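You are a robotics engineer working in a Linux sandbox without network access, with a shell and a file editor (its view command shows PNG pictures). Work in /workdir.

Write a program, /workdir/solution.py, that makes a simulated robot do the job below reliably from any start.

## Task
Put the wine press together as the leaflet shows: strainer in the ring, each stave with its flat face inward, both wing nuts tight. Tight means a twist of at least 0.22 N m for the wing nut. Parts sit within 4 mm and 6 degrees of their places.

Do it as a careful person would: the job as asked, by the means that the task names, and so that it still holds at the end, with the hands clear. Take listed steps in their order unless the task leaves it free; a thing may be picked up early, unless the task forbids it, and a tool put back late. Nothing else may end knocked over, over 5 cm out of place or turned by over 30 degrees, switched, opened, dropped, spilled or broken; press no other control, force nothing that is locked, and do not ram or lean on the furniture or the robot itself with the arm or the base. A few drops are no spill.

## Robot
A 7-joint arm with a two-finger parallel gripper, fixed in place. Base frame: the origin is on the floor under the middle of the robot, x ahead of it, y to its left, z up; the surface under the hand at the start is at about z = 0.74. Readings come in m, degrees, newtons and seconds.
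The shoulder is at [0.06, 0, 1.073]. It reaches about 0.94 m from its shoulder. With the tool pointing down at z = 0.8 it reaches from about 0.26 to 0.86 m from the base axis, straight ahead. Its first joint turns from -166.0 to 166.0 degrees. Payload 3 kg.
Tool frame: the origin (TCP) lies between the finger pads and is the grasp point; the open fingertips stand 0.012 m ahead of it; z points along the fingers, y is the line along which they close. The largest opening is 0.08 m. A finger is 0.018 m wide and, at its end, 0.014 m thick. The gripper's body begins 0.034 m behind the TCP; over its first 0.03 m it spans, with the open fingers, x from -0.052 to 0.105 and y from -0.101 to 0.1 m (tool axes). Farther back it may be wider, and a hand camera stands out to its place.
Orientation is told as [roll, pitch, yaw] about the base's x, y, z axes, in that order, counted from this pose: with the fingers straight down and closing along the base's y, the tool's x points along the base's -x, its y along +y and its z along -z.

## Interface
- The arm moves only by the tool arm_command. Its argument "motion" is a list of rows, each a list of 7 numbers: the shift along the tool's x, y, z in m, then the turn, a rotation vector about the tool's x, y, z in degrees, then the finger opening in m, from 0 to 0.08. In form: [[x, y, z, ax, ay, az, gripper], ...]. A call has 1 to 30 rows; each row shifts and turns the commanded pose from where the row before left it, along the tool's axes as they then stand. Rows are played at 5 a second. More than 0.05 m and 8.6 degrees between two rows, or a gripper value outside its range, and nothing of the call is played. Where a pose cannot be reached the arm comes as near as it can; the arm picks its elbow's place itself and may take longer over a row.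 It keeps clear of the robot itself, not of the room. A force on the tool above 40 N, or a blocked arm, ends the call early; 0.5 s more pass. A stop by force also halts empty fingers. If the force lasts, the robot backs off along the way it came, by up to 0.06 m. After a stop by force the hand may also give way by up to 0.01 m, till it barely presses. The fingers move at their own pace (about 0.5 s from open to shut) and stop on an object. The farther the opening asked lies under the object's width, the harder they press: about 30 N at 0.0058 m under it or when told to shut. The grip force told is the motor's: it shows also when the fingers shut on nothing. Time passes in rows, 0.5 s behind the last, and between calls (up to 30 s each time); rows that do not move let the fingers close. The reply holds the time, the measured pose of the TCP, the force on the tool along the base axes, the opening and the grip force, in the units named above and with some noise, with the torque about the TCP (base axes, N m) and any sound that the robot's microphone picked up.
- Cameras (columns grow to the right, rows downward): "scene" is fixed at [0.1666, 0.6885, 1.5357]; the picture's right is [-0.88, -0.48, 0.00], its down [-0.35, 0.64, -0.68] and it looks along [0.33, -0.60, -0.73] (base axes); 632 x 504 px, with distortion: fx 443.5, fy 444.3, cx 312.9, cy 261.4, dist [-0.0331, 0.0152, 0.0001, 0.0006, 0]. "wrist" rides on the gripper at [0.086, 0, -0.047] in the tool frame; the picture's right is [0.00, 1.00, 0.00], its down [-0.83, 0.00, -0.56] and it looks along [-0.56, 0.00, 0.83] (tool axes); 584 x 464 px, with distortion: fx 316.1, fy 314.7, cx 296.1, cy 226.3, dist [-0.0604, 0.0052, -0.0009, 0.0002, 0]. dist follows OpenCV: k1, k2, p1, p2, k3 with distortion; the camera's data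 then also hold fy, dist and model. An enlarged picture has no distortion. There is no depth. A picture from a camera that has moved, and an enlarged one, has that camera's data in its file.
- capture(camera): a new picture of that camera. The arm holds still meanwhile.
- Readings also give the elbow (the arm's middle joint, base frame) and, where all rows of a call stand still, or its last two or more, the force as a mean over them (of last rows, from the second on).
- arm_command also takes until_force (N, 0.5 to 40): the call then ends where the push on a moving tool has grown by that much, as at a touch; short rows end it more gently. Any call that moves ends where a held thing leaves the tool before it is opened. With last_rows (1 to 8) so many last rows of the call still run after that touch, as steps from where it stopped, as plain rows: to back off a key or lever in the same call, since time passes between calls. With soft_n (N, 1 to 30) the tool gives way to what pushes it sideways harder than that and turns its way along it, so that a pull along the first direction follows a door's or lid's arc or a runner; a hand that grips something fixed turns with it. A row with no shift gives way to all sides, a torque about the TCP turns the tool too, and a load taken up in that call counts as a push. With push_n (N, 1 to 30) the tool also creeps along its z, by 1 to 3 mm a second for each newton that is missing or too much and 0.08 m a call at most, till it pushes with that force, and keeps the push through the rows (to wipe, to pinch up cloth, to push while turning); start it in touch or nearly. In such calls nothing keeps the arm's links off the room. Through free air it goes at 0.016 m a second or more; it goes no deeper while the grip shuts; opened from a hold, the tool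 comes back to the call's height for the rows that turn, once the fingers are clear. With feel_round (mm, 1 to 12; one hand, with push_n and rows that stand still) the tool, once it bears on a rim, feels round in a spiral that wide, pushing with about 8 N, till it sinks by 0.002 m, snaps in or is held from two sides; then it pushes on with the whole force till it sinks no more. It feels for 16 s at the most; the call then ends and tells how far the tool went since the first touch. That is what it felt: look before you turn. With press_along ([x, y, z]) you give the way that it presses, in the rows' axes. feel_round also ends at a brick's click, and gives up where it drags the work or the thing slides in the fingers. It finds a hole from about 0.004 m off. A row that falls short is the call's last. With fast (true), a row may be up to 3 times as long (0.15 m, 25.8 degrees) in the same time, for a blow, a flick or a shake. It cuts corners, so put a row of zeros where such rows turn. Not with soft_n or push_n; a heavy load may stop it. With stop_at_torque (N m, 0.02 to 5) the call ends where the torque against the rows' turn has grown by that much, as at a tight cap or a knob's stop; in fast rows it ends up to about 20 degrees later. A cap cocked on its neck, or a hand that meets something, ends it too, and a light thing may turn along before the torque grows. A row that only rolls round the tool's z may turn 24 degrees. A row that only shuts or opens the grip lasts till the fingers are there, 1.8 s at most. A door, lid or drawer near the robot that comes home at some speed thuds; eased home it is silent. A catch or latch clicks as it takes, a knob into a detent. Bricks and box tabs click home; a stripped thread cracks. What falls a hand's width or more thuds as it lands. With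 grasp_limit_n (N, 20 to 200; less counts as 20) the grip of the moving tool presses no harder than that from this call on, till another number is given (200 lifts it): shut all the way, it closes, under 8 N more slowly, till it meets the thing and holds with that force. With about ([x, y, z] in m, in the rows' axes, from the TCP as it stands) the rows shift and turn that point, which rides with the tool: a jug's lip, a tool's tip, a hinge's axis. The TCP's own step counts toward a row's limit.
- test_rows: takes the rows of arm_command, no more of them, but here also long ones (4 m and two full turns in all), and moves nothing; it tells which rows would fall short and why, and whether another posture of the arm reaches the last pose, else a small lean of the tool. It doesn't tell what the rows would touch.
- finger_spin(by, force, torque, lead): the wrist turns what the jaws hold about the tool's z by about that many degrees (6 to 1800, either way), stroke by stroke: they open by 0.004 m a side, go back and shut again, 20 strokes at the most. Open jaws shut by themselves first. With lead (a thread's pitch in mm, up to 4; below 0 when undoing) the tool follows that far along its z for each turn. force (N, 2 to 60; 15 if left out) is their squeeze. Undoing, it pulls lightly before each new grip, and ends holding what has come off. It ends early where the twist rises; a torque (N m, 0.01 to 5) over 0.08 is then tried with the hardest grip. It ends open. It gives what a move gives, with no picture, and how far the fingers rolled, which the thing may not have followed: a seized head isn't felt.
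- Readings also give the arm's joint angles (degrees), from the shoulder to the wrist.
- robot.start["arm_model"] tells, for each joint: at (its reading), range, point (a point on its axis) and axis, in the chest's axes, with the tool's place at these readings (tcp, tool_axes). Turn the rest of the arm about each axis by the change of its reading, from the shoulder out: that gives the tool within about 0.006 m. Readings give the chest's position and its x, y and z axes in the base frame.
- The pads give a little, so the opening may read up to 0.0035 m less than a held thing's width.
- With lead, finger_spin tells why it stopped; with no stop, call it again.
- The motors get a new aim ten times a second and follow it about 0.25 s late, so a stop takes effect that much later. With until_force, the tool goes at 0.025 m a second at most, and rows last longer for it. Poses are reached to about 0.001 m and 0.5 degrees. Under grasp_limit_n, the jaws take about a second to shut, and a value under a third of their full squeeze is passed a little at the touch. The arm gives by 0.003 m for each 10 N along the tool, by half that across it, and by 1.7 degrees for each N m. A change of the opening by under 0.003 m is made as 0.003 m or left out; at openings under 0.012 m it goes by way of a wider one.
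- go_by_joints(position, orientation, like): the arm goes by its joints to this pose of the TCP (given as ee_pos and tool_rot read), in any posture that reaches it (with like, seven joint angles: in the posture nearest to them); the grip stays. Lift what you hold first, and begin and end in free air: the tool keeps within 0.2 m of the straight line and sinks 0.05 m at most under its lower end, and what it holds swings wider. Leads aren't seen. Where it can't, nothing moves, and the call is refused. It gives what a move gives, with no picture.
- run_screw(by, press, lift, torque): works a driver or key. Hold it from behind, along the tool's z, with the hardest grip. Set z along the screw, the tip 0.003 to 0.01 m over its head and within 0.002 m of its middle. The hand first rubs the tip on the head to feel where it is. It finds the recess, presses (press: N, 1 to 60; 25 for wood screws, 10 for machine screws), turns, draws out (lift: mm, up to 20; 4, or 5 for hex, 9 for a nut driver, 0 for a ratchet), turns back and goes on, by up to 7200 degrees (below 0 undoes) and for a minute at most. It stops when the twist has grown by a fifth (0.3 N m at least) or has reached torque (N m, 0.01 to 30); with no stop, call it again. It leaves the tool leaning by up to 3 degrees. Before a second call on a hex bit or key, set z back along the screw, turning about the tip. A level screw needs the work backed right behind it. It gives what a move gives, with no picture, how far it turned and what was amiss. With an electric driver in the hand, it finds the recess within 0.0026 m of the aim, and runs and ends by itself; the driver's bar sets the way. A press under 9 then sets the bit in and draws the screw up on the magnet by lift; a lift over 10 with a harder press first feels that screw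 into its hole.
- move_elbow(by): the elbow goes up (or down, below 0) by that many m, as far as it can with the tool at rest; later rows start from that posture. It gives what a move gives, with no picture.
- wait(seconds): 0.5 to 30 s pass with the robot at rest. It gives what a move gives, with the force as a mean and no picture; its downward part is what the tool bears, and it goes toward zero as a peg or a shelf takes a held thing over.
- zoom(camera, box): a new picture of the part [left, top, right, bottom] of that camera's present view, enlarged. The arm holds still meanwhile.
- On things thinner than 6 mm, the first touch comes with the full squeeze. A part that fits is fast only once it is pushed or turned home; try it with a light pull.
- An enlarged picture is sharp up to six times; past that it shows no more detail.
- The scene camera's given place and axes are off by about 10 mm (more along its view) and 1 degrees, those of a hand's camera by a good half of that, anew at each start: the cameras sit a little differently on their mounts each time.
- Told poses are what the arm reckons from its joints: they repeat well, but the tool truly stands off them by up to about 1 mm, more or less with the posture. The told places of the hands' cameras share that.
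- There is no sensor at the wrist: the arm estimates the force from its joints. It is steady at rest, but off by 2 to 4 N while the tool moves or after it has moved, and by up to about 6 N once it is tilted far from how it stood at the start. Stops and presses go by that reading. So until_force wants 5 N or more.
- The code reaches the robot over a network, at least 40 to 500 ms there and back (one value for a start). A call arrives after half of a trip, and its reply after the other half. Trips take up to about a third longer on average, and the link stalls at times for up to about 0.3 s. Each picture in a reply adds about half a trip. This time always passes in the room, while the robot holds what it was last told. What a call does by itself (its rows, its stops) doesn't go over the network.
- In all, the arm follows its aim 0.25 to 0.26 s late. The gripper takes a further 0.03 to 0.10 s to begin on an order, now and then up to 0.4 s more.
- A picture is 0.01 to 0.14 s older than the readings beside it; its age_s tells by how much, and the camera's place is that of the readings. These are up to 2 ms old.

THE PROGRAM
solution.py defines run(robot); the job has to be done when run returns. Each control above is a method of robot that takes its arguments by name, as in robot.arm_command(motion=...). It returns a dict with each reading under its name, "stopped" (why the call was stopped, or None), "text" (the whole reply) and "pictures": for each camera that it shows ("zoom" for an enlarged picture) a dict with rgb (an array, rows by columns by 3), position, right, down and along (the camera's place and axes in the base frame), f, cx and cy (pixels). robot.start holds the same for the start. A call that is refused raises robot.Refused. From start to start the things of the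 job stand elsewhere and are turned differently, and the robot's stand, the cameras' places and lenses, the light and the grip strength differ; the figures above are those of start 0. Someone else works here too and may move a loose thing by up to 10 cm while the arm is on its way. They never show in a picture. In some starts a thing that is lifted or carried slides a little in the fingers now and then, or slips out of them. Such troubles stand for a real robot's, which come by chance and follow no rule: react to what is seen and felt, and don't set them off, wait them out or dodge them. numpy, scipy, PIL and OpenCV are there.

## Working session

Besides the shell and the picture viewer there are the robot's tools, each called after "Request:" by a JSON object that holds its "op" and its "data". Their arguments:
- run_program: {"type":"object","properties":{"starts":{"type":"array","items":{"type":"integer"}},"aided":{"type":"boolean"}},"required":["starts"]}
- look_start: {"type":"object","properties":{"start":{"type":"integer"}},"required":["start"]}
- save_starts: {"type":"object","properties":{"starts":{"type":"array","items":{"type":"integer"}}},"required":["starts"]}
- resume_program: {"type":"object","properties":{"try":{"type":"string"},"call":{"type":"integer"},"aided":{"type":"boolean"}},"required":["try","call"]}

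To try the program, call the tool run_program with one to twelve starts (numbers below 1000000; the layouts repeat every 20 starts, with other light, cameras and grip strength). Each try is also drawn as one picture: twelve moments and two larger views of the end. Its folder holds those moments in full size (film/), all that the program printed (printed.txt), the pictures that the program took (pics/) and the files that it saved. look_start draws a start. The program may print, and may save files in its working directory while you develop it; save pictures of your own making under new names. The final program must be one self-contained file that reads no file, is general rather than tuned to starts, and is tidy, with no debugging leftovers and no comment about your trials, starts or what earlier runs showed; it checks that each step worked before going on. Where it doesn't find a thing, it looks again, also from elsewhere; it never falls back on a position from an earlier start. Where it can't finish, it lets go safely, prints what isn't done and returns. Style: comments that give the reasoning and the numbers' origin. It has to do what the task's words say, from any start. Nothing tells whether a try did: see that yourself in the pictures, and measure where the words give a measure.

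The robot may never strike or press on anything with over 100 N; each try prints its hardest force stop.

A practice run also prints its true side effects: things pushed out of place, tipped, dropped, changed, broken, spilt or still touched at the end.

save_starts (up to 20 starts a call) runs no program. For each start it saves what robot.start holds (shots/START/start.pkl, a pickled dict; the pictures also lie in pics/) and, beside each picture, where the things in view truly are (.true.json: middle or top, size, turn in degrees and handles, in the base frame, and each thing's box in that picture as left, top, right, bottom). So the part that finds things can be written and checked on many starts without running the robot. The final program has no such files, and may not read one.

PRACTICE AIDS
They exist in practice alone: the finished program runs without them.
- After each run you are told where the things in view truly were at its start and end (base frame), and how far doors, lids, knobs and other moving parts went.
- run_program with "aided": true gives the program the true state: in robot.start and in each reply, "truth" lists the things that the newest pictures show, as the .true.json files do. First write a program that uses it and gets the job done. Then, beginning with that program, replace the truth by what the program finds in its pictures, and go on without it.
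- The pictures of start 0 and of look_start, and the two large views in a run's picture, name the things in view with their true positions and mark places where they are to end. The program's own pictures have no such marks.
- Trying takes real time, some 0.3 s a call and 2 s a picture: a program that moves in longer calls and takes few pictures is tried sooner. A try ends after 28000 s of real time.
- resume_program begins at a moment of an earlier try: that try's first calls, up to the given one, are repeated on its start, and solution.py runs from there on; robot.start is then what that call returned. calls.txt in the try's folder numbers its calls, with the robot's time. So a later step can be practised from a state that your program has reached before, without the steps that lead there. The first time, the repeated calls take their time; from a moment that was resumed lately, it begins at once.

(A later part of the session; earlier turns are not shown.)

```bash
cd /workdir; cat src/d_bench.py
```

```text
# ------------------------------------------------------------- what is on the table

class Part:
    """A thing and where it is believed to be.  rests are the ways in which it can lie on the
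    table, each with the height of the section that shows best from above.  Within the radius
    blind, that section may be covered by something else."""

    def __init__(self, name, shapes, colour=None, period=0, rests=(), blind=0.0):
        self.name, self.shapes, self.colour, self.round = name, shapes, colour, shapes in (HOOP, STRAINER, STUD)
        self.points = surface(shapes)
        self.middle = (self.points.min(0) + self.points.max(0)) / 2
        self.size = norm(self.points - self.middle).max()
        cover = place([Tube(0, blind, 0, 1)], STANDING)
        self.rests = [(rest, Stencil(place(shapes, rest), height, colour, period, cover)) for rest, height in rests]
        self.pose = None
        self.carrier = None   # the part that it sits in
        self.lost = False     # it fell, and its pose is only a guess
        self.askew = False    # it may lie anyhow, so that it had to be measured from several sides
        self.attempts = 0     # at mounting it

    def body(self):
        return place(self.shapes, self.pose)

    def cloud(self):
        return apply(self.pose, self.points)

    def centre(self):
        return apply(self.pose, self.middle)

    def root(self):
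        return self.carrier.root() if self.carrier else self


def copies(part, count):
    return [copy.copy(part) for _ in range(count)]


def bodies(parts):
    return [item for part in parts for item in part.body()]


def resting(shapes, pose):
    """A pose with the same turn in which a part lies on the plane z = 0, with its middle over the origin."""
    points = surface(shapes)
    middle = apply(pose, (points.min(0) + points.max(0)) / 2)
    return shift(-middle[0], -middle[1], -apply(pose, points)[:, 2].min()) @ pose


STANDING = np.eye(4)
# A nut lies on its hub with the wings in the air, or is tipped onto them, or stands.
NUT_RESTS = [(resting(NUT, turn(x=90)), HUB_RADIUS), (resting(NUT, turn(x=118)), 0.007), (STANDING, 0.0115)]
NUT_ROCK = 18   # on its hub it can roll so far to either side, until a wing touches
STAVE_RESTS = [(resting(STAVE, turn(x=roll) @ turn(y=90)), 0.006) for roll in (0, 180, 90, -90)]

# How far a thing may be off when a fit begins: a shift and a turn in level axes.
UNKNOWN = [0.004, 0.004, 0.004, 0.7, 0.7, 3]   # before the camera is calibrated
ROUGH = [0.004, 0.004, 0.0007, 0, 0, 4]   # after a stencil's match
NEAR = [0.0015, 0.0015, 0.0007, 0, 0, 1.5]   # when it has been measured before
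SURE = 0.45   # agreement; a true fit gives 0.6 to 1, and a model laid on bare table 0.1 to 0.25


class Bench:
    """Finds and measures the things on the table, and keeps the hand clear of them."""

    def __init__(self, arm):
        self.arm = arm
        self.calibrated = False
        self.table = 0.74   # as the task tells it; the calibration measures it
        self.tallest = STUD_TOP   # of all that has stood on it
        self.tint = None    # the table's chroma
        self.spots = []     # the points from which all of the table can be seen
        self.top = None     # the table's top, as a body
        self.fixtures = []  # a body: the leaflet's stands, and walls beside the table
        self.pan = Part("pan", PAN, "red", 180, [(STANDING, PAN_FLOOR - 0.001)], blind=RING_OUT)
        self.ring = Part("ring", RING, "grey", 0, [(STANDING, RING_HEIGHT - 0.001)])
        self.strainer = Part("strainer", STRAINER, "grey", 0, [(STANDING, 0.003)])
        self.rack = Part("rack", RACK, "wood", 180, [(STANDING, RACK_TOP - 0.001)])
        self.hoop = Part("hoop", HOOP, "red", 0, [(STANDING, HOOP_HEIGHT / 2)])
        self.crossbar = Part("crossbar", CROSSBAR, "red", 180, [(STANDING, BAR_TOP - 0.001)], blind=0.02)
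        self.nuts = copies(Part("wing nut", NUT, "grey", 360, NUT_RESTS), 2)
        self.staves = copies(Part("stave", STAVE, "wood", 180, STAVE_RESTS), 12)
        self.studs = copies(Part("stud", STUD), 2)
        self.loose = [self.pan, self.rack, self.crossbar, self.hoop, self.ring, self.strainer, *self.nuts]
        self.held, self.grasp = None, None   # the part in the fingers, and its pose in the tool
        self.setbacks = 0   # in the present step

    def known(self, *but):
        if self.held:
            self.held.pose = self.arm.pose @ self.grasp
        return [part for part in self.loose + self.staves + self.studs if part.pose is not None and part not in but]

    def family(self, part):
        """A part and all that sits in it."""
        return [part] + [member for other in self.known() if other.carrier is part for member in self.family(other)]

    def put(self, part, pose):
        """Believe a part to be elsewhere, with all that sits in it."""
        for member in self.family(part)[1:]:
            member.pose = pose @ inv(part.pose) @ member.pose
        part.pose = pose

    # -- clearance

    def leeway(self, points):
        return distance(points, self.fixtures).min()

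    def room(self, points, *but):
        """The least distance from points to the known things, up to 15 mm."""
        least = min(0.015, self.leeway(points))
        for part in self.known(self.held, *but):
            if part.lost:
                continue
            near = points[norm(points - part.centre()) < part.size + max(least, 0)]
            if len(near):
                least = min(least, distance(near, part.body()).min())
        return least

    def outline(self, tool):
        """Points all over the hand and its load."""
        points = hand_points(self.arm.opening if self.held is None else round(self.arm.width, 3))
        if self.held:
            points = np.vstack([points, apply(self.grasp, self.held.points)])
        return apply(tool, points)

    def ceiling(self):
        """Above this height nothing is in the way, wherever someone may have pushed it."""
        for part in self.known(self.held):
            self.tallest = max(self.tallest, 0 if part.lost else part.cloud()[:, 2].max() - self.table)
        return self.table + self.tallest + 0.015

    def hang(self, tool):
        """How far the hand and its load reach down under the TCP."""
        return tool[2, 3] - self.outline(tool)[:, 2].min()

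    def aloft(self, tool):
        """The pose over another in which the hand and its load are above the ceiling."""
        return raised(tool, max(tool[2, 3], self.ceiling() + self.hang(tool)))

    def descend(self, tool, force=6.0):
        """Go straight to a pose, plainly while there is room and then by feel; True at a touch."""
        def roomy(pose):
            points = self.outline(pose)
            return points[:, 2].min() > self.table + 0.012 and self.room(points) > 0.008

        way = line(self.arm.aim, tool, 0.007)
        free = list(itertools.takewhile(roomy, way))
        if len(free) == len(way):
            self.arm.go(tool, pace=ROW_SINK)
            return False
        if len(free) > 3:
            self.arm.go(free[-2], pace=ROW_SINK)
        return self.arm.feel(tool, force)

    def route(self, start, end):
        """Poses round the base, by way of the table's near part where the fixtures are in the way."""
        for radius in (np.inf, 0.6, 0.5, 0.4):
            A, B = drawn_in(start, radius), drawn_in(end, radius)
            way = arc(start, end) if radius == np.inf else line(start, A) + arc(A, B) + line(B, end)
            least = min(0.005, self.leeway(self.outline(start)), self.leeway(self.outline(end))) - 0.002
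            if all(self.leeway(self.outline(pose)) > least for pose in way):
                return way
        raise Stuck("there is no clear way for the hand")

    def travel(self, goal):
        """Up, round the base above all the parts, and down to a pose."""
        arm = self.arm
        safe = self.ceiling() + max(map(self.hang, [arm.aim, *arc(arm.aim, goal)]))
        start, end = (raised(pose, max(pose[2, 3], safe)) for pose in (arm.aim, goal))
        # A row of rest at the corner keeps the lagging arm from cutting it.
        rise = line(arm.aim, start) + [start] if start[2, 3] > arm.aim[2, 3] + 0.002 else []
        if not arm.follow(rise + self.route(start, end), must=False) or arm.is_twisted():
            # By its joints the arm swings wide, so that is done higher up and well inside the table.
            plumb = [from_polar(polar(pose) * [1, 1, 1, 1, 0, 0]) for pose in (arm.aim, end)]
            high = max(arm.aim[2, 3], safe + 0.05, self.ceiling() + self.hang(plumb[0]) + 0.05)
            A, B = (drawn_in(raised(pose, high), 0.55) for pose in plumb)
            arm.follow(line(arm.aim, raised(arm.aim, high)), must=False)
            if arm.pose[2, 3] < safe - 0.01:
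                raise Trouble("the arm cannot rise")
            arm.follow(arc(arm.aim, A), must=False)
            arm.untwist(B)
            arm.follow(arc(arm.aim, end))
        if end[2, 3] > goal[2, 3] + 0.002 and self.descend(goal):
            raise Trouble("the hand met something on its way down")

    def crowding(self, tool, opening, but):
        """A cost for coming near things; it is infinite if the hand has under 1.5 mm.  The forearm's
        place is less sure, since the elbow wanders, so it is kept 4 cm from the press where possible."""
        points = apply(tool, hand_points(opening))
        room = self.room(points, *but)
        if room < 0.0015 or points[:, 2].min() < self.table + 0.001:
            return np.inf
        press = [part for part in self.known(self.held) if part in (self.pan, self.hoop, self.crossbar)]
        gap = min([0.04] + [distance(part.cloud()[::3], forearm(tool)).min() for part in press])
        if gap < 0.003:
            return np.inf
        return 10 * (1 - room / 0.015) ** 2 + 30 * (1 - gap / 0.04) ** 2 + 100 * max(0, 0.05 - self.leeway(points))

    def choose(self, options, *but):
        """The cheapest of some (cost, opening, legs, ...) that is all in reach and clear.  A leg is a
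        list of tool poses: the hand enters it from above, goes through it in lines, and leaves it upward."""
        options, ratings, random = list(options), {}, np.random.default_rng(self.setbacks)

        def rate(measure, tool, *more):
            key = (tool.round(4) + 0.0).tobytes(), measure, more
            if key not in ratings:
                ratings[key] = measure(tool, *more)
            return ratings[key]

        def detour(tool):
            """After a setback chance has a say, so that the next attempt is not just the same."""
            return 0.03 * turning(self.arm.aim, tool) + 3 * self.setbacks * random.random()

        def is_clear(leg, opening):
            stops = [self.aloft(leg[0]), *leg, self.aloft(leg[-1])]
            return strain(stops[0]) < np.inf and all(rate(self.crowding, pose, opening, but) < np.inf
                                                     for pair in zip(stops, stops[1:]) for pose in line(*pair, 0.01))

        # Clearance takes long to work out, so it is added only to the options that lead so far.
        queue = [(cost + sum(rate(strain, pose) for leg in legs for pose in leg) + rate(detour, legs[0][0]), 0, i)
                 for i, (cost, _, legs, *_) in enumerate(options)]
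        heapq.heapify(queue)
        asked = 0
        while queue and queue[0][0] < np.inf and asked < 30:
            total, done, i = heapq.heappop(queue)
            _, opening, legs, *_ = options[i]
            poses = [pose for leg in legs for pose in leg]
            if done < len(poses):
                heapq.heappush(queue, (total + rate(self.crowding, poses[-1 - done], opening, but), done + 1, i))
            elif all(is_clear(leg, opening) for leg in legs):
                if self.arm.reaches([p for pair in zip([self.arm.aim, *poses], poses) for p in arc(*pair)]):
                    return options[i]
                asked += 1
        raise Stuck("no pose of the hand is both in reach and clear")

    # -- looking

    def free_sight(self):
        """The line of sight, in the camera's axes, round which the held part hides least."""
        def hidden_share(sight):
            cone = sight + np.vstack([r * heading(np.arange(0, 360, 30)) for r in (0.1, 0.2, 0.3)])
            eye = self.arm.mount
            return hidden(apply(eye, 0.5 * cone), at(eye), place(self.held.shapes, self.grasp)).mean()

        sights = np.array([(0, 0, 1), (0, -0.42, 1), (0.55, -0.25, 1), (-0.55, -0.25, 1)])
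        return min(sights, key=hidden_share) if self.held else sights[0]

    def look_at(self, point, yaw=None, pitch=34, height=0.0):
        """Bring a point into plain view, from as low as is safe."""
        options, sight = [], self.free_sight()
        for tilt in (pitch, pitch - 15, pitch - 30, pitch + 15):
            low = self.ceiling() + self.hang(hand_down([0, 0, 0], 0, tilt))
            for turned in range(-180, 180, 30):
                way = turned + (bearing(point - SHOULDER) if yaw is None else yaw)
                cost = 0.5 * abs(tilt - pitch) + (0 if yaw is None else 0.5 * abs(turned))
                options.append((cost, self.arm.opening, [[self.arm.view(point, way, tilt, max(low, height), sight)]]))
        self.travel(self.choose(options)[2][0][0])
        self.arm.rest()

    def picture_of(self, part, margin=0.008, *poses):
        """An enlarged picture of a part, which would also show it in some other poses."""
        self.known()
        points = np.vstack([apply(pose, part.points[::3]) for pose in (part.pose, *poses)])
        return self.arm.picture(np.vstack([points + margin * d for d in (*np.eye(3), *-np.eye(3))]))

    def fitted(self, part, pose, spread, *pictures, frame=None):
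        """(agreement, pose) for a part near some pose."""
        frame = level(apply(pose, part.middle), yaw_of(pose)) if frame is None else frame
        others = bodies(other for other in self.known(*self.family(part)) if not other.lost)
        others += moved(bodies(self.family(part)[1:]), pose @ inv(part.pose)) if part.pose is not None else []
        motion, share = fit(pictures, place(part.shapes, pose), frame, np.multiply(spread, [1] * 5 + [not part.round]),
                            others)
        return share, motion @ pose

    def measure(self, part, spread):
        """Fit a part to a picture; it is moved only if the picture bears it out."""
        share, pose = self.fitted(part, part.pose, spread, self.picture_of(part, 0.005 + 2 * max(spread[:3])))
        if share > SURE:
            self.put(part, pose)
        return share > SURE

    def guesses(self, part, picture, centre, radius):
        """(score, pose) for what looks like a part in a picture and lies clear of the other parts.
        The leaflet is left out, since the parts are drawn on it."""
        picture = copy.copy(picture)
        picture.screen = picture.screen + self.fixtures + (self.held.body() if self.held else [])
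        others = [other for other in self.known(*self.family(part)) if other is not self.held and not other.lost]
        twins = [other for other in others if other.shapes is part.shapes]
        larger = [other for other in others if other.size > part.size and other is not self.rack]
        rack, found = bodies(other for other in others if other is self.rack), []
        for rest, stencil in part.rests:
            for score, spot in stencil.matches(picture, self.tint, centre, radius):
                if (score > 0.25 and all(norm((at(spot) - twin.centre())[:2]) > 0.012 for twin in twins)
                        and all(norm((at(spot) - other.centre())[:2]) > 0.4 * other.size for other in larger)):
                    on_rack = distance(at(spot) + 0.01 * UP, rack) < 0
                    found.append((score, shift(z=RACK_TOP * on_rack) @ spot @ rest))
        return sorted(found, key=lambda guess: -guess[0])

    def recognise(self, part):
        """(agreement, pose, picture) for a part in view that is up to 3 cm from where it is believed to be.
        Until the camera is calibrated, it may also seem higher or lower than it is by as much."""
        spread, radius, lifts = (ROUGH, 0.03, [0]) if self.calibrated else (UNKNOWN, 0.045, np.arange(-3, 4) / 100)
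        picture, trials = self.picture_of(part, 0.03), []
        centres = [np.r_[part.centre()[:2], self.table + lift] for lift in lifts]
        for guess in [part.pose] + [T for centre in centres for _, T in self.guesses(part, picture, centre, radius)]:
            if part is self.pan:
                guess = self.with_spout(guess, picture)
            elif part is self.rack:
                guess = min(guess, guess @ turn(z=180), key=lambda T: abs(wrap(yaw_of(T) - yaw_of(part.pose))))
            trials.append(self.fitted(part, guess, self.play_of(part, guess, spread), picture))
        if part is self.ring:   # the stencil does not tell where the slots are
            _, best = max(trials, key=by_merit)
            trials += [self.fitted(part, best @ turn(z=yaw), self.play_of(part, best, spread), picture)
                       for yaw in range(-15, 15, 5)]
        return *max(trials, key=by_merit), picture

    def identify(self, part, pose):
        """Look closely where a part seems to be; True if it is there."""
        self.put(part, pose)
        self.fill_rack()
        self.look_at(part.centre())
        share, pose, _ = self.recognise(part)
        if share > SURE:
            self.put(part, pose)
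            part.lost = False
        return share > SURE

    def play_of(self, part, pose, spread):
        """A lying nut can rock on its hub, a stave has play in its hole, and what has fallen onto
        something else may lie aslant."""
        if part.lost and apply(pose, part.points)[:, 2].min() > self.table + 0.01:
            return np.add(spread, [0, 0, 0.004, 4, 4, 0])
        if part.shapes is NUT:
            return np.add(spread, [0, 0, -0.0004, 2, 7, 2] if lean_of(pose) > 45 else [0, 0, -0.0004, 0, 0, 4])
        return np.add(spread, [0, 0, 0, 1, 1, 0]) if part.shapes is STAVE else spread

    def with_spout(self, pose, picture):
        """Of the pan's two ways round, the one that has red paint where the spout belongs."""
        def paint(way):
            patch = apply(way, SPOUT + np.stack(np.meshgrid([-0.004, 0, 0.004], [-0.01, -0.005, 0], [0]), -1)[:, :, 0])
            return material("red", chroma(picture.sample(picture.project(patch))) - self.tint).mean()
        return max(pose, pose @ turn(z=180), key=paint)

    def overview(self, spot):
        """A wide picture from half a metre over a point of the table."""
        self.look_at(spot, bearing(spot - SHOULDER), height=self.table + 0.42)
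        return self.arm.picture()

    def find(self, part):
        """Measure a part, or what it sits in: where it was, else round there, else anywhere on the table."""
        part = part.root()
        before = part.pose
        if before is not None and self.identify(part, before):
            return
        spots = self.spots
        if before is not None:
            near = np.r_[part.centre()[:2], self.table]
            spots = [near] + sorted(spots, key=lambda spot: norm(spot - near))
        for spot in spots:
            for _, pose in self.guesses(part, self.overview(spot), spot, 0.42)[:3]:
                if part is self.rack and before is not None and abs(wrap(yaw_of(pose) - yaw_of(before))) > 90:
                    pose = pose @ turn(z=180)   # the rack is alike both ways round, but its staves are not
                if distance(at(pose), self.top) < 0 and self.identify(part, pose):
                    return
        if before is not None:
            self.put(part, before)
        raise Trouble(f"the {part.name} is nowhere to be seen")

    def review(self):
        """Check the tall things in view before the hand goes down among them.  False if one was not
        where it had been, and the arm has gone to look for it."""
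        picture = self.arm.picture()
        for part in (self.pan, self.rack, self.crossbar):
            if part in self.known(self.held) and part.carrier is None and not part.lost:
                points = part.cloud()[::5]
                covered = hidden(points, picture.eye, picture.screen + bodies(self.known(*self.family(part))))
                in_view = np.mean(picture.inside(picture.project(points), 10) & ~covered) > 0.75
                if in_view and self.fitted(part, part.pose, NEAR, picture)[0] < SURE:
                    before = part.pose
                    self.find(part)
                    if norm(part.cloud() - apply(before, part.points)).max() > 0.004:
                        return False
        return True

    # -- first steps

    def survey(self):
        """Look over the table and note where the parts seem to be.  The fixed camera is too coarse
        for them, but it is aimed at the work place."""
        scene = Picture(self.arm.robot.start["pictures"]["scene"])
        middle = bearing(apply(scene.pose, [0, 0, (self.table - scene.eye[2]) / scene.pose[2, 2]]) - SHOULDER)
        # A picture spans 70 degrees of the arm's round, so that the first three overlap by half and
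        # reach to the table's sides.  The others give a second look.
        self.spots = [np.r_[(SHOULDER + radius * heading(np.clip(middle + side, -150, 150)))[:2], self.table]
                      for side, radius in ((-36, 0.54), (0, 0.54), (36, 0.54), (18, 0.62), (-18, 0.62))]
        views = [(self.overview(spot), spot) for spot in self.spots[:3]]
        flats = [flat_view(picture, spot, 0.15, 0.01) for picture, spot in views]
        self.tint = np.median(np.vstack([chroma(colours[seen]) for colours, seen, _ in flats]), 0)
        self.map_table(views, middle)
        self.map_stands([picture for picture, _ in views])
        for part in self.known():
            part.pose = None
        for part in self.loose:
            found = [guess for picture, spot in views for guess in self.guesses(part, picture, spot, 0.42)[:1]]
            part.pose = max(found, key=by_merit, default=(0, None))[1]
        self.fill_rack()

    def map_table(self, views, ahead):
        """Find the table's edges.  What stands beside it is not known, so the hand may pass its sides
        by 6 cm at most."""
        bare = []
        for picture, spot in views:
            colours, seen, points = flat_view(picture, spot, 0.6, 0.008)
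            # The floor can be of the table's hue, but it is much lighter.
            light = colours.mean(-1) - np.median(colours[seen & (norm(points - spot) < 0.2)].mean(-1))
            like = seen & (norm(chroma(colours) - self.tint) < 0.07) & (light < 0.4)
            _, labels, stats, _ = cv2.connectedComponentsWithStats(
                cv2.morphologyEx(like.astype(np.uint8), cv2.MORPH_OPEN, np.ones((3, 3))))
            bare.append(points[labels == 1 + stats[1:, cv2.CC_STAT_AREA].argmax()])
        bare = np.vstack(bare)

        def edge(way):
            """How suddenly, and how far along a bearing, the bare wood begins."""
            counts, depths = np.histogram(bare @ heading(way), np.arange(-1.5, 1.5, 0.02))
            rises = counts[2:] - counts[:-2]
            return rises.max(), depths[1 + rises.argmax()]

        yaw = max(ahead + np.arange(-45, 46), key=lambda way: edge(way)[0])
        frame, near = level(UP * self.table, yaw), edge(yaw)[1]
        local = apply(inv(frame), bare)
        (_, right, _), (far, left, _) = np.percentile(local[local[:, 0] > near], [0.2, 99.8], axis=0)
        self.top = place([box(near, far, right, left, -1, 1)], frame)
        self.fixtures = place([box(-2, 2, left + 0.06, 3, -1, 2), box(-2, 2, -3, right - 0.06, -1, 2)], frame)

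    def map_stands(self, pictures):
        """Find the leaflet's stands by the straight edge of card at their feet.  They face the robot's
        side of the table, or have their backs to it."""
        ahead = yaw_of(self.top[0][1])
        back = np.r_[(SHOULDER + 0.8 * heading(ahead))[:2], self.table]
        self.look_at(back, ahead, 5, self.table + 0.42)
        askew, feet = turn(z=ahead - 35), []
        stencil = Stencil(place(STAND_FOOT, askew), 0.005, "grey", 70, place(BEHIND_FOOT, askew), 0.005)
        found = [(score, pose @ askew, picture) for picture in [*pictures, self.arm.picture()]
                 for score, pose in stencil.matches(picture, self.tint, back, 0.6, 4) if score > 0.45]
        for _, foot, picture in sorted(found, key=lambda match: -match[0]):
            before = apply(foot, [[-0.03, y, 0] for y in (-0.15, 0, 0.15)])
            if distance(before, self.top).max() < 0.03 and all(norm(at(foot) - other) > 0.35 for other in feet):
                colours, seen, points = flat_view(picture, at(foot), 0.25, 0.005)
                colours = colours[seen & (distance(points, place(STAND_FOOT, foot @ shift(0.03, 0, -0.005))) < 0)]
                printed = np.sum(chroma(colours)[:, 0] > self.tint[0] + 0.1) > 40   # its drawings are red and brown
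                self.fixtures += place(STANDS[printed], foot)
                feet.append(at(foot))

    def calibrate(self):
        """The camera sits some millimetres off its told place.  The ring has sharp edges, and seen
        from all sides it has to be in one place, which tells that error and the table's height."""
        self.find(self.ring)
        pictures, poses = [], []
        for yaw, pitch in ((-80, -5), (0, 45), (20, -10), (95, 0), (180, 0)):
            self.look_at(self.ring.centre(), bearing(self.ring.centre() - SHOULDER) + yaw, pitch)
            share, pose, picture = self.recognise(self.ring)
            turned = yaw_of(pose) - yaw_of(self.ring.pose)
            if share > SURE and abs(wrap(turned, 30)) < 3:   # the slots agree, and are counted from the same one
                pictures.append(picture)
                poses.append(pose @ turn(z=wrap(turned, 30) - turned))
        if len(pictures) < 4:
            raise Trouble("the ring was not to be seen from enough sides")
        correction, pose, wander = solve_camera(pictures, RING, poses, self.table)
        if wander > 0.002:   # the arm's reckoning is good to about half of that
            raise Trouble("the ring did not stay where it was")
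        self.arm.correction, self.table, self.calibrated = correction, pose[2, 3], True
        self.arm.match_frames(pictures)

    def fill_rack(self):
        for stave, hole in zip(self.staves, RACK_HOLES):
            if self.rack.pose is not None and stave.pose is None:
                stave.pose, stave.carrier = self.rack.pose @ hole, self.rack

    def count_staves(self):
        """Find the rack, and see from the side which way the staves in it face."""
        self.find(self.rack)
        ways = [yaw_of(self.rack.pose) + side for side in (90, -90)]
        self.look_at(self.rack.centre() + UP * 0.06,
                     min(ways, key=lambda way: abs(wrap(way - bearing(self.rack.centre() - SHOULDER) - 20))), 10)
        picture = self.picture_of(self.rack, 0.06)
        leads = np.array([self.lead_of_other_face(stave, picture) for stave in self.staves])
        for stave, lead in zip(self.staves, leads):
            if lead + leads.mean() > 0:   # where one is hard to make out, its fellows speak for it
                stave.pose = stave.pose @ turn(z=180)

    def lead_of_other_face(self, stave, picture):
        """How much better a stave fits a picture when it is turned about."""
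        spread = [0.0007, 0.0007, 0.0005, 0.7, 0.7, 1]
        this, other = (self.fitted(stave, stave.pose @ turn(z=yaw), spread, picture)[0] for yaw in (0, 180))
        return other - this
```

```bash
cd /workdir; cat src/a_geometry.py
```

```text
"""Assemble the wine press as its leaflet shows.

Order of the leaflet: ring into the pan, strainer into the ring, twice six staves,
hoop, crossbar, two wing nuts.

Every part is found by its colour and outline in a picture laid flat on the table, and
then measured by fitting a model of its edges to an enlarged wrist picture.  The same
fit tells how a part hangs in the fingers and whether it sits in its place afterwards.

Lengths are in metres and angles in degrees.  Poses are 4 x 4 matrices.  The sizes of the
parts were measured in enlarged pictures, those of the hand come from the robot's data.
"""
import contextlib
import copy
import functools
import heapq
import itertools

import cv2
import numpy as np
from scipy.optimize import least_squares
from scipy.spatial.transform import Rotation

# ---------------------------------------------------------------------------- poses

UP = np.array([0.0, 0.0, 1.0])


def by_merit(trial):
    """The key by which (merit, pose) pairs are compared."""
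    return trial[0]


def shift(x=0.0, y=0.0, z=0.0):
    T = np.eye(4)
    T[:3, 3] = x, y, z
    return T


def turn(x=0.0, y=0.0, z=0.0):
    """Rotation by a rotation vector."""
    T = np.eye(4)
    T[:3, :3] = cv2.Rodrigues(np.radians([x, y, z]))[0]
    return T


def step(d):
    """Six numbers, a shift and a rotation vector, as a pose."""
    return shift(*d[:3]) @ turn(*d[3:6])


def as_step(T):
    return np.r_[T[:3, 3], Rotation.from_matrix(T[:3, :3]).as_rotvec(degrees=True)]


def inv(T):
    return np.linalg.inv(T)


def apply(T, points):
    return np.asarray(points) @ T[:3, :3].T + T[:3, 3]


def at(T):
    return T[:3, 3].copy()


def norm(v):
    return np.linalg.norm(v, axis=-1)


def bearing(v):
    return np.degrees(np.arctan2(v[1], v[0]))


def heading(angle):
    """The level unit vector of a bearing."""
    a = np.radians(angle)
    return np.array([np.cos(a), np.sin(a), 0 * a]).T


def yaw_of(T):
    return bearing(T[:3, 0])


def lean_of(T):
    return np.degrees(np.arccos(np.clip(T[2, 2], -1, 1)))


def wrap(angle, period=360.0):
    return (angle + period / 2) % period - period / 2


def level(position, yaw=0.0):
    return shift(*position) @ turn(z=yaw)


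def swung(T, point, angle):
    """A pose turned about the vertical through a point."""
    return level(point, angle) @ shift(*-point) @ T


def hand_down(position, yaw, pitch=0.0):
    """Tool pose with the fingers down.  The camera is on the side opposite to yaw; a
    positive pitch lifts it, and at 34 degrees it looks straight down."""
    return level(position, yaw) @ turn(y=pitch) @ turn(y=180)


# --------------------------------------------------------------------------- shapes

SKIN = 0.0002   # solids shrink by this in sight tests, so that they do not hide their own edges


def steps(a, b, spacing):
    return np.linspace(a, b, 2 + int(np.max(np.abs(b - a)) / spacing))


def line_points(a, b, spacing, wanted=0):
    """Points along a line, with its direction.  To have as many as wanted they may be four times as close."""
    n = max(2, int(norm(b - a) / spacing), min(wanted, int(4 * norm(b - a) / spacing)))
    share = (np.arange(n) + 1) / (n + 1)
    return np.c_[a + np.outer(share, b - a), np.tile((b - a) / norm(b - a), (n, 1))]


class Shape:
    """A profile drawn out along z.  edges says which of its edges show in pictures
    ("all", "top" or None); a shape that is not solid hides nothing."""

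    def __init__(self, z0, z1, pose, edges, solid):
        self.z0, self.z1, self.edges, self.solid = z0, z1, edges, solid
        self.pose = np.eye(4) if pose is None else pose

    def heights(self):
        return {"all": (self.z0, self.z1), "top": (self.z1,)}[self.edges]

    def between_ends(self, P, D):
        """The stretch of each ray P + t D, 0 < t < 1, between the shape's two ends."""
        ends = (np.array([[self.z0 + SKIN], [self.z1 - SKIN]]) - P[:, 2]) / (D[:, 2] + 1e-12)
        return np.maximum(ends.min(0), 0), np.minimum(ends.max(0), 1)

    def distance(self, P):
        """Signed distance of points; beside corners it errs on the small side."""
        side = self.profile_distance(P[..., :2])
        end = np.maximum(self.z0 - P[..., 2], P[..., 2] - self.z1)
        return np.hypot(np.maximum(side, 0), np.maximum(end, 0)) + np.minimum(np.maximum(side, end), 0)

    def surface(self, spacing):
        """Points all over the surface, in the axes of the part that the shape belongs to."""
        rim = self.rim(spacing)
        spans = [steps(lo, hi, spacing) for lo, hi in zip(rim.min(0), rim.max(0))]
        face = np.array(list(itertools.product(*spans)))
        face = face[self.profile_distance(face) < -0.001]
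        layers = [(rim, z) for z in steps(self.z0, self.z1, spacing)] + [(face, self.z0), (face, self.z1)]
        return apply(self.pose, np.vstack([np.c_[xy, np.full(len(xy), z)] for xy, z in layers]))


class Prism(Shape):
    """Corners run anticlockwise; a solid prism has to be convex.  wanted is the number of points
    for short edges that are to have a say beside the long ones."""

    def __init__(self, corners, z0, z1, pose=None, edges="all", solid=True, wanted=0):
        super().__init__(z0, z1, pose, edges, solid)
        self.corners, self.wanted = np.array(corners, float), wanted
        sides = np.roll(self.corners, -1, 0) - self.corners
        self.normals = sides[:, ::-1] * [1, -1] / norm(sides)[:, None]
        self.offsets = (self.normals * self.corners).sum(1)

    def profile_distance(self, xy):
        return (xy @ self.normals.T - self.offsets).max(-1)

    def rim(self, spacing):
        return np.vstack([steps(a, b, spacing)[1:] for a, b in zip(self.corners, np.roll(self.corners, -1, 0))])

    def blocks(self, P, D):
        first, last = self.between_ends(P, D)
        rate = D[:, :2] @ self.normals.T + 1e-12
        cross = (self.offsets - SKIN - P[:, :2] @ self.normals.T) / rate
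        return (np.maximum(first, np.where(rate < 0, cross, 0).max(1))
                < np.minimum(last, np.where(rate > 0, cross, 1).min(1)))

    def outline(self, eye, spacing):
        lines = []
        for a, b in zip(self.corners, np.roll(self.corners, -1, 0)):
            lines += [(np.r_[a, z], np.r_[b, z]) for z in self.heights()]
            if self.edges == "all":
                lines.append((np.r_[a, self.z0], np.r_[a, self.z1]))
        return np.vstack([line_points(a, b, spacing, self.wanted) for a, b in lines])


class Tube(Shape):
    def __init__(self, inner, outer, z0, z1, pose=None, edges="all", solid=True):
        super().__init__(z0, z1, pose, edges, solid)
        self.inner, self.outer = inner, outer

    def profile_distance(self, xy):
        r = norm(xy)
        return np.maximum(r - self.outer, self.inner - r) if self.inner else r - self.outer

    def rim(self, spacing):
        angles = np.linspace(0, 360, max(8, int(2 * np.pi * self.outer / spacing)), endpoint=False)
        return self.outer * heading(angles)[:, :2]

    def blocks(self, P, D):
        first, last = self.between_ends(P, D)
        speed = (D[:, :2] ** 2).sum(1) + 1e-12
        nearest = np.clip(-(P[:, :2] * D[:, :2]).sum(1) / speed, first, last)
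        r_first, r_near, r_last = (norm(P[:, :2] + t[:, None] * D[:, :2]) for t in (first, nearest, last))
        return (first < last) & (r_near < self.outer - SKIN) & (np.maximum(r_first, r_last) > self.inner + SKIN)

    def outline(self, eye, spacing):
        rows = []
        for r, z in itertools.product([r for r in (self.inner, self.outer) if r], self.heights()):
            a = np.linspace(0, 2 * np.pi, max(12, int(2 * np.pi * r / spacing)), endpoint=False)
            rows.append(np.c_[r * np.cos(a), r * np.sin(a), z + 0 * a, -np.sin(a), np.cos(a), 0 * a])
        if self.edges == "all" and norm(eye[:2]) > 1.5 * self.outer:
            for side in (-1, 1):   # the two lines where the sight grazes the mantle
                a = np.arctan2(eye[1], eye[0]) + side * np.arccos(self.outer / norm(eye[:2]))
                xy = self.outer * np.array([np.cos(a), np.sin(a)])
                rows.append(line_points(np.r_[xy, self.z0], np.r_[xy, self.z1], spacing))
        return np.vstack(rows)


def box(x0, x1, y0, y1, z0, z1, **options):
    return Prism([(x0, y0), (x1, y0), (x1, y1), (x0, y1)], z0, z1, **options)


def place(shapes, pose):
    """A body: a list of (shape, the shape's pose)."""
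    return [(shape, pose @ shape.pose) for shape in shapes]


def moved(body, T):
    return [(shape, T @ pose) for shape, pose in body]


def surface(shapes, spacing=0.007):
    """The spacing is under the width of the thinnest things that stand about: studs and handle."""
    return np.vstack([shape.surface(spacing) for shape in shapes if shape.solid])


def hidden(points, eye, body):
    out = np.zeros(len(points), bool)
    for shape, pose in body:
        if shape.solid:
            back = inv(pose)
            P = apply(back, points)
            out |= shape.blocks(P, apply(back, eye) - P)
    return out


def distance(points, body):
    return np.min([shape.distance(apply(inv(pose), points)) for shape, pose in body if shape.solid],
                  axis=0, initial=np.inf)


# ---------------------------------------------------------------------------- parts
# A part's origin is the middle of its underside, with z up as it sits in the press.

SIDEWAYS = turn(x=90)   # for profiles drawn in x and z

# Pan: x runs through the posts, and the spout is at -y.
PAN_FLOOR, PAN_RIM, POST_X, POST_SHOULDER, STUD_TOP = 0.045, 0.0577, 0.104, 0.172, 0.196
SPOUT = (0.0, -0.095, 0.042)
PAN = [Tube(0.0818, 0.0871, 0.036, PAN_RIM, edges="top"), Tube(0, 0.085, 0.034, PAN_FLOOR, edges=None),
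       box(-0.006, 0.006, -0.11, -0.085, 0.025, 0.05, edges=None)]
for half in (turn(), turn(z=180)):
    PAN += [box(0.085, 0.117, -0.0125, 0.0125, 0.036, 0.0485, pose=half, edges="top"),
            Tube(0, 0.007, 0.047, POST_SHOULDER, pose=half @ shift(POST_X)),
            Tube(0, 0.004, POST_SHOULDER - 0.001, STUD_TOP - 0.001, pose=half @ shift(POST_X), edges=None),
            Tube(0, 0.003, POST_SHOULDER, STUD_TOP, pose=half @ shift(POST_X), edges="top")]
    for corner in (half @ turn(z=45), half @ turn(z=135)):   # a foot, and a lug that centres the ring
        PAN += [box(0.06, 0.1, -0.008, 0.008, 0, 0.036, pose=corner, edges=None),
                box(0.0695, 0.076, -0.005, 0.005, 0.04, PAN_RIM, pose=corner, edges=None)]
STUD = [Tube(0, 0.004, -0.009, -0.001), Tube(0, 0.003, -0.002, 0, edges="top")]   # from its tip down

# Ring: twelve slots, the first on x.  Of bright metal only the top face shows, since the
# sides mirror the table.
RING_IN, RING_OUT, RING_HEIGHT, SLOT_RADIUS, SLOT_FLOOR = 0.0473, 0.068, 0.02, 0.057, 0.004
SLOTS = [turn(z=30 * k) @ shift(SLOT_RADIUS, 0, SLOT_FLOOR) for k in range(12)]
RING = [Tube(RING_IN, RING_OUT, 0, RING_HEIGHT, edges="top")]
RING += [box(-0.00516, 0.00516, -0.01216, 0.01216, 0, RING_HEIGHT - SLOT_FLOOR, pose=slot, edges="top", solid=False)
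         for slot in SLOTS]

KNOB_TOP = 0.032
STRAINER = [Tube(0, 0.0463, 0, 0.004, edges="top"), Tube(0, 0.0045, 0.003, 0.019, edges=None),
            Tube(0, 0.009, 0.018, KNOB_TOP, edges="top")]

# Stave: the flat face is at -x; the other face is stepped back alike at both ends.
STAVE_LENGTH, TENON, HOOP_STEP = 0.105, 0.016, 0.089
STAVE = [box(-0.005, 0.005, -0.0119, 0.0119, 0, STAVE_LENGTH, edges=None),
         box(0, 0.008, -0.0119, 0.0119, TENON, HOOP_STEP, edges=None),
         Prism([(-0.005, 0), (0.005, 0), (0.005, TENON), (0.008, TENON), (0.008, HOOP_STEP), (0.005, HOOP_STEP),
                (0.005, STAVE_LENGTH), (-0.005, STAVE_LENGTH)], -0.0119, 0.0119, SIDEWAYS, solid=False, wanted=10)]
OTHER_END_UP = shift(z=STAVE_LENGTH) @ turn(x=180)

RACK_TOP = 0.0217
RACK_HOLES = [shift(0.052 * (i - 1), 0.056 * (j - 1.5), 0.006) for i in range(3) for j in range(4)]
RACK = [box(-0.072, 0.072, -0.1092, 0.1092, 0, RACK_TOP)]
RACK += [box(-0.0055, 0.0055, -0.0125, 0.0125, 0, RACK_TOP - 0.006, pose=hole, edges="top", solid=False)
         for hole in RACK_HOLES]

# Hoop: its inner edges are chamfered.
HOOP_IN, HOOP_OUT, HOOP_HEIGHT = 0.0635, 0.0684, 0.018
HOOP = [Tube(0.0647, HOOP_OUT, 0, HOOP_HEIGHT), Tube(HOOP_IN, 0.066, 0.002, HOOP_HEIGHT - 0.002, edges=None)]

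# Crossbar with its pressing plate, spindle and handle; the bar and the handle run along x.
BAR_BOTTOM, BAR_TOP, HANDLE_HEIGHT = 0.032, 0.046, 0.118
ALONG_HANDLE = shift(z=HANDLE_HEIGHT) @ turn(y=90)
CROSSBAR = [box(-0.118, 0.118, -0.015, 0.015, BAR_BOTTOM, BAR_TOP), Tube(0, 0.049, 0, 0.011, edges="top"),
            Tube(0, 0.012, 0.01, 0.058, edges=None), Tube(0, 0.006, 0.05, 0.11, edges=None),
            Tube(0, 0.01, 0.106, 0.126, edges="top"), Tube(0, 0.004, -0.05, 0.05, pose=ALONG_HANDLE, edges=None),
            Tube(0, 0.007, 0.047, 0.065, pose=ALONG_HANDLE), Tube(0, 0.007, -0.065, -0.047, pose=ALONG_HANDLE)]
CROSSBAR += [Tube(0, 0.0048, 0, BAR_TOP, pose=shift(x), edges="top", solid=False) for x in (-POST_X, POST_X)]

# Wing nut: the wings lie in x and z.  Their outer edges are parallel, which makes a grip.
HUB_RADIUS, HUB_HEIGHT, WING_REACH, WING_MIDDLE, WING_HALF = 0.0096, 0.012, 0.0228, 0.018, 0.0022
WING = [(0.008, 0.002), (0.0139, 0.004), (0.0229, 0.0142), (0.0227, 0.0216), (0.019, 0.0249), (0.012, 0.0219),
        (0.008, 0.012)]
NUT = [Tube(0.004, HUB_RADIUS, 0, HUB_HEIGHT)]
NUT += [Prism(WING, -WING_HALF, WING_HALF, pose=half @ SIDEWAYS) for half in (turn(), turn(z=180))]

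# The leaflet's stands, 0.415 m wide and 0.265 m tall, with x running back from the foot.  The printed
# side leans back by 0.14 m, the blank side by 0.04 m; each gets 15 mm of margin.
STAND_FOOT = [box(0, 0.12, -0.2075, 0.2075, 0, 0.01)]
BEHIND_FOOT = [box(0.12, 1, -1, 1, 0, 0.01)]
STANDS = {printed: [Prism([(-0.015, 0), (0.2, 0), (0.2, 0.28), (setback - 0.015, 0.28)], -0.222, 0.222, pose=SIDEWAYS)]
          for printed, setback in ((True, 0.14), (False, 0.04))}

FINGERTIP = 0.012   # ahead of the TCP


def hand_shapes(opening):
    """The hand in tool axes: fingers, body, the housing at -x, the camera, the wrist."""
    shapes = []
    for half in (turn(), turn(z=180)):
        shapes += [box(-0.009, 0.009, opening / 2, opening / 2 + 0.014, -0.008, FINGERTIP, pose=half),
                   box(-0.011, 0.011, opening / 2 + 0.006, opening / 2 + 0.028, -0.036, -0.007, pose=half)]
    return shapes + [box(-0.0175, 0.0175, -0.101, 0.101, -0.055, -0.034),
                     box(-0.028, 0.028, -0.101, 0.101, -0.105, -0.055),
                     box(-0.052, -0.02, -0.025, 0.025, -0.1, -0.045),
                     box(0.07, 0.105, -0.02, 0.02, -0.07, -0.034), box(0.02, 0.08, -0.008, 0.008, -0.09, -0.055),
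                     Tube(0, 0.05, -0.26, -0.1)]


@functools.cache
def finger_points(opening):
    return surface(hand_shapes(opening)[:4])


@functools.cache
def hand_points(opening):
    shapes = hand_shapes(opening)
    return np.vstack([finger_points(opening), surface(shapes[4:-1]), surface(shapes[-1:], 0.015)])
```

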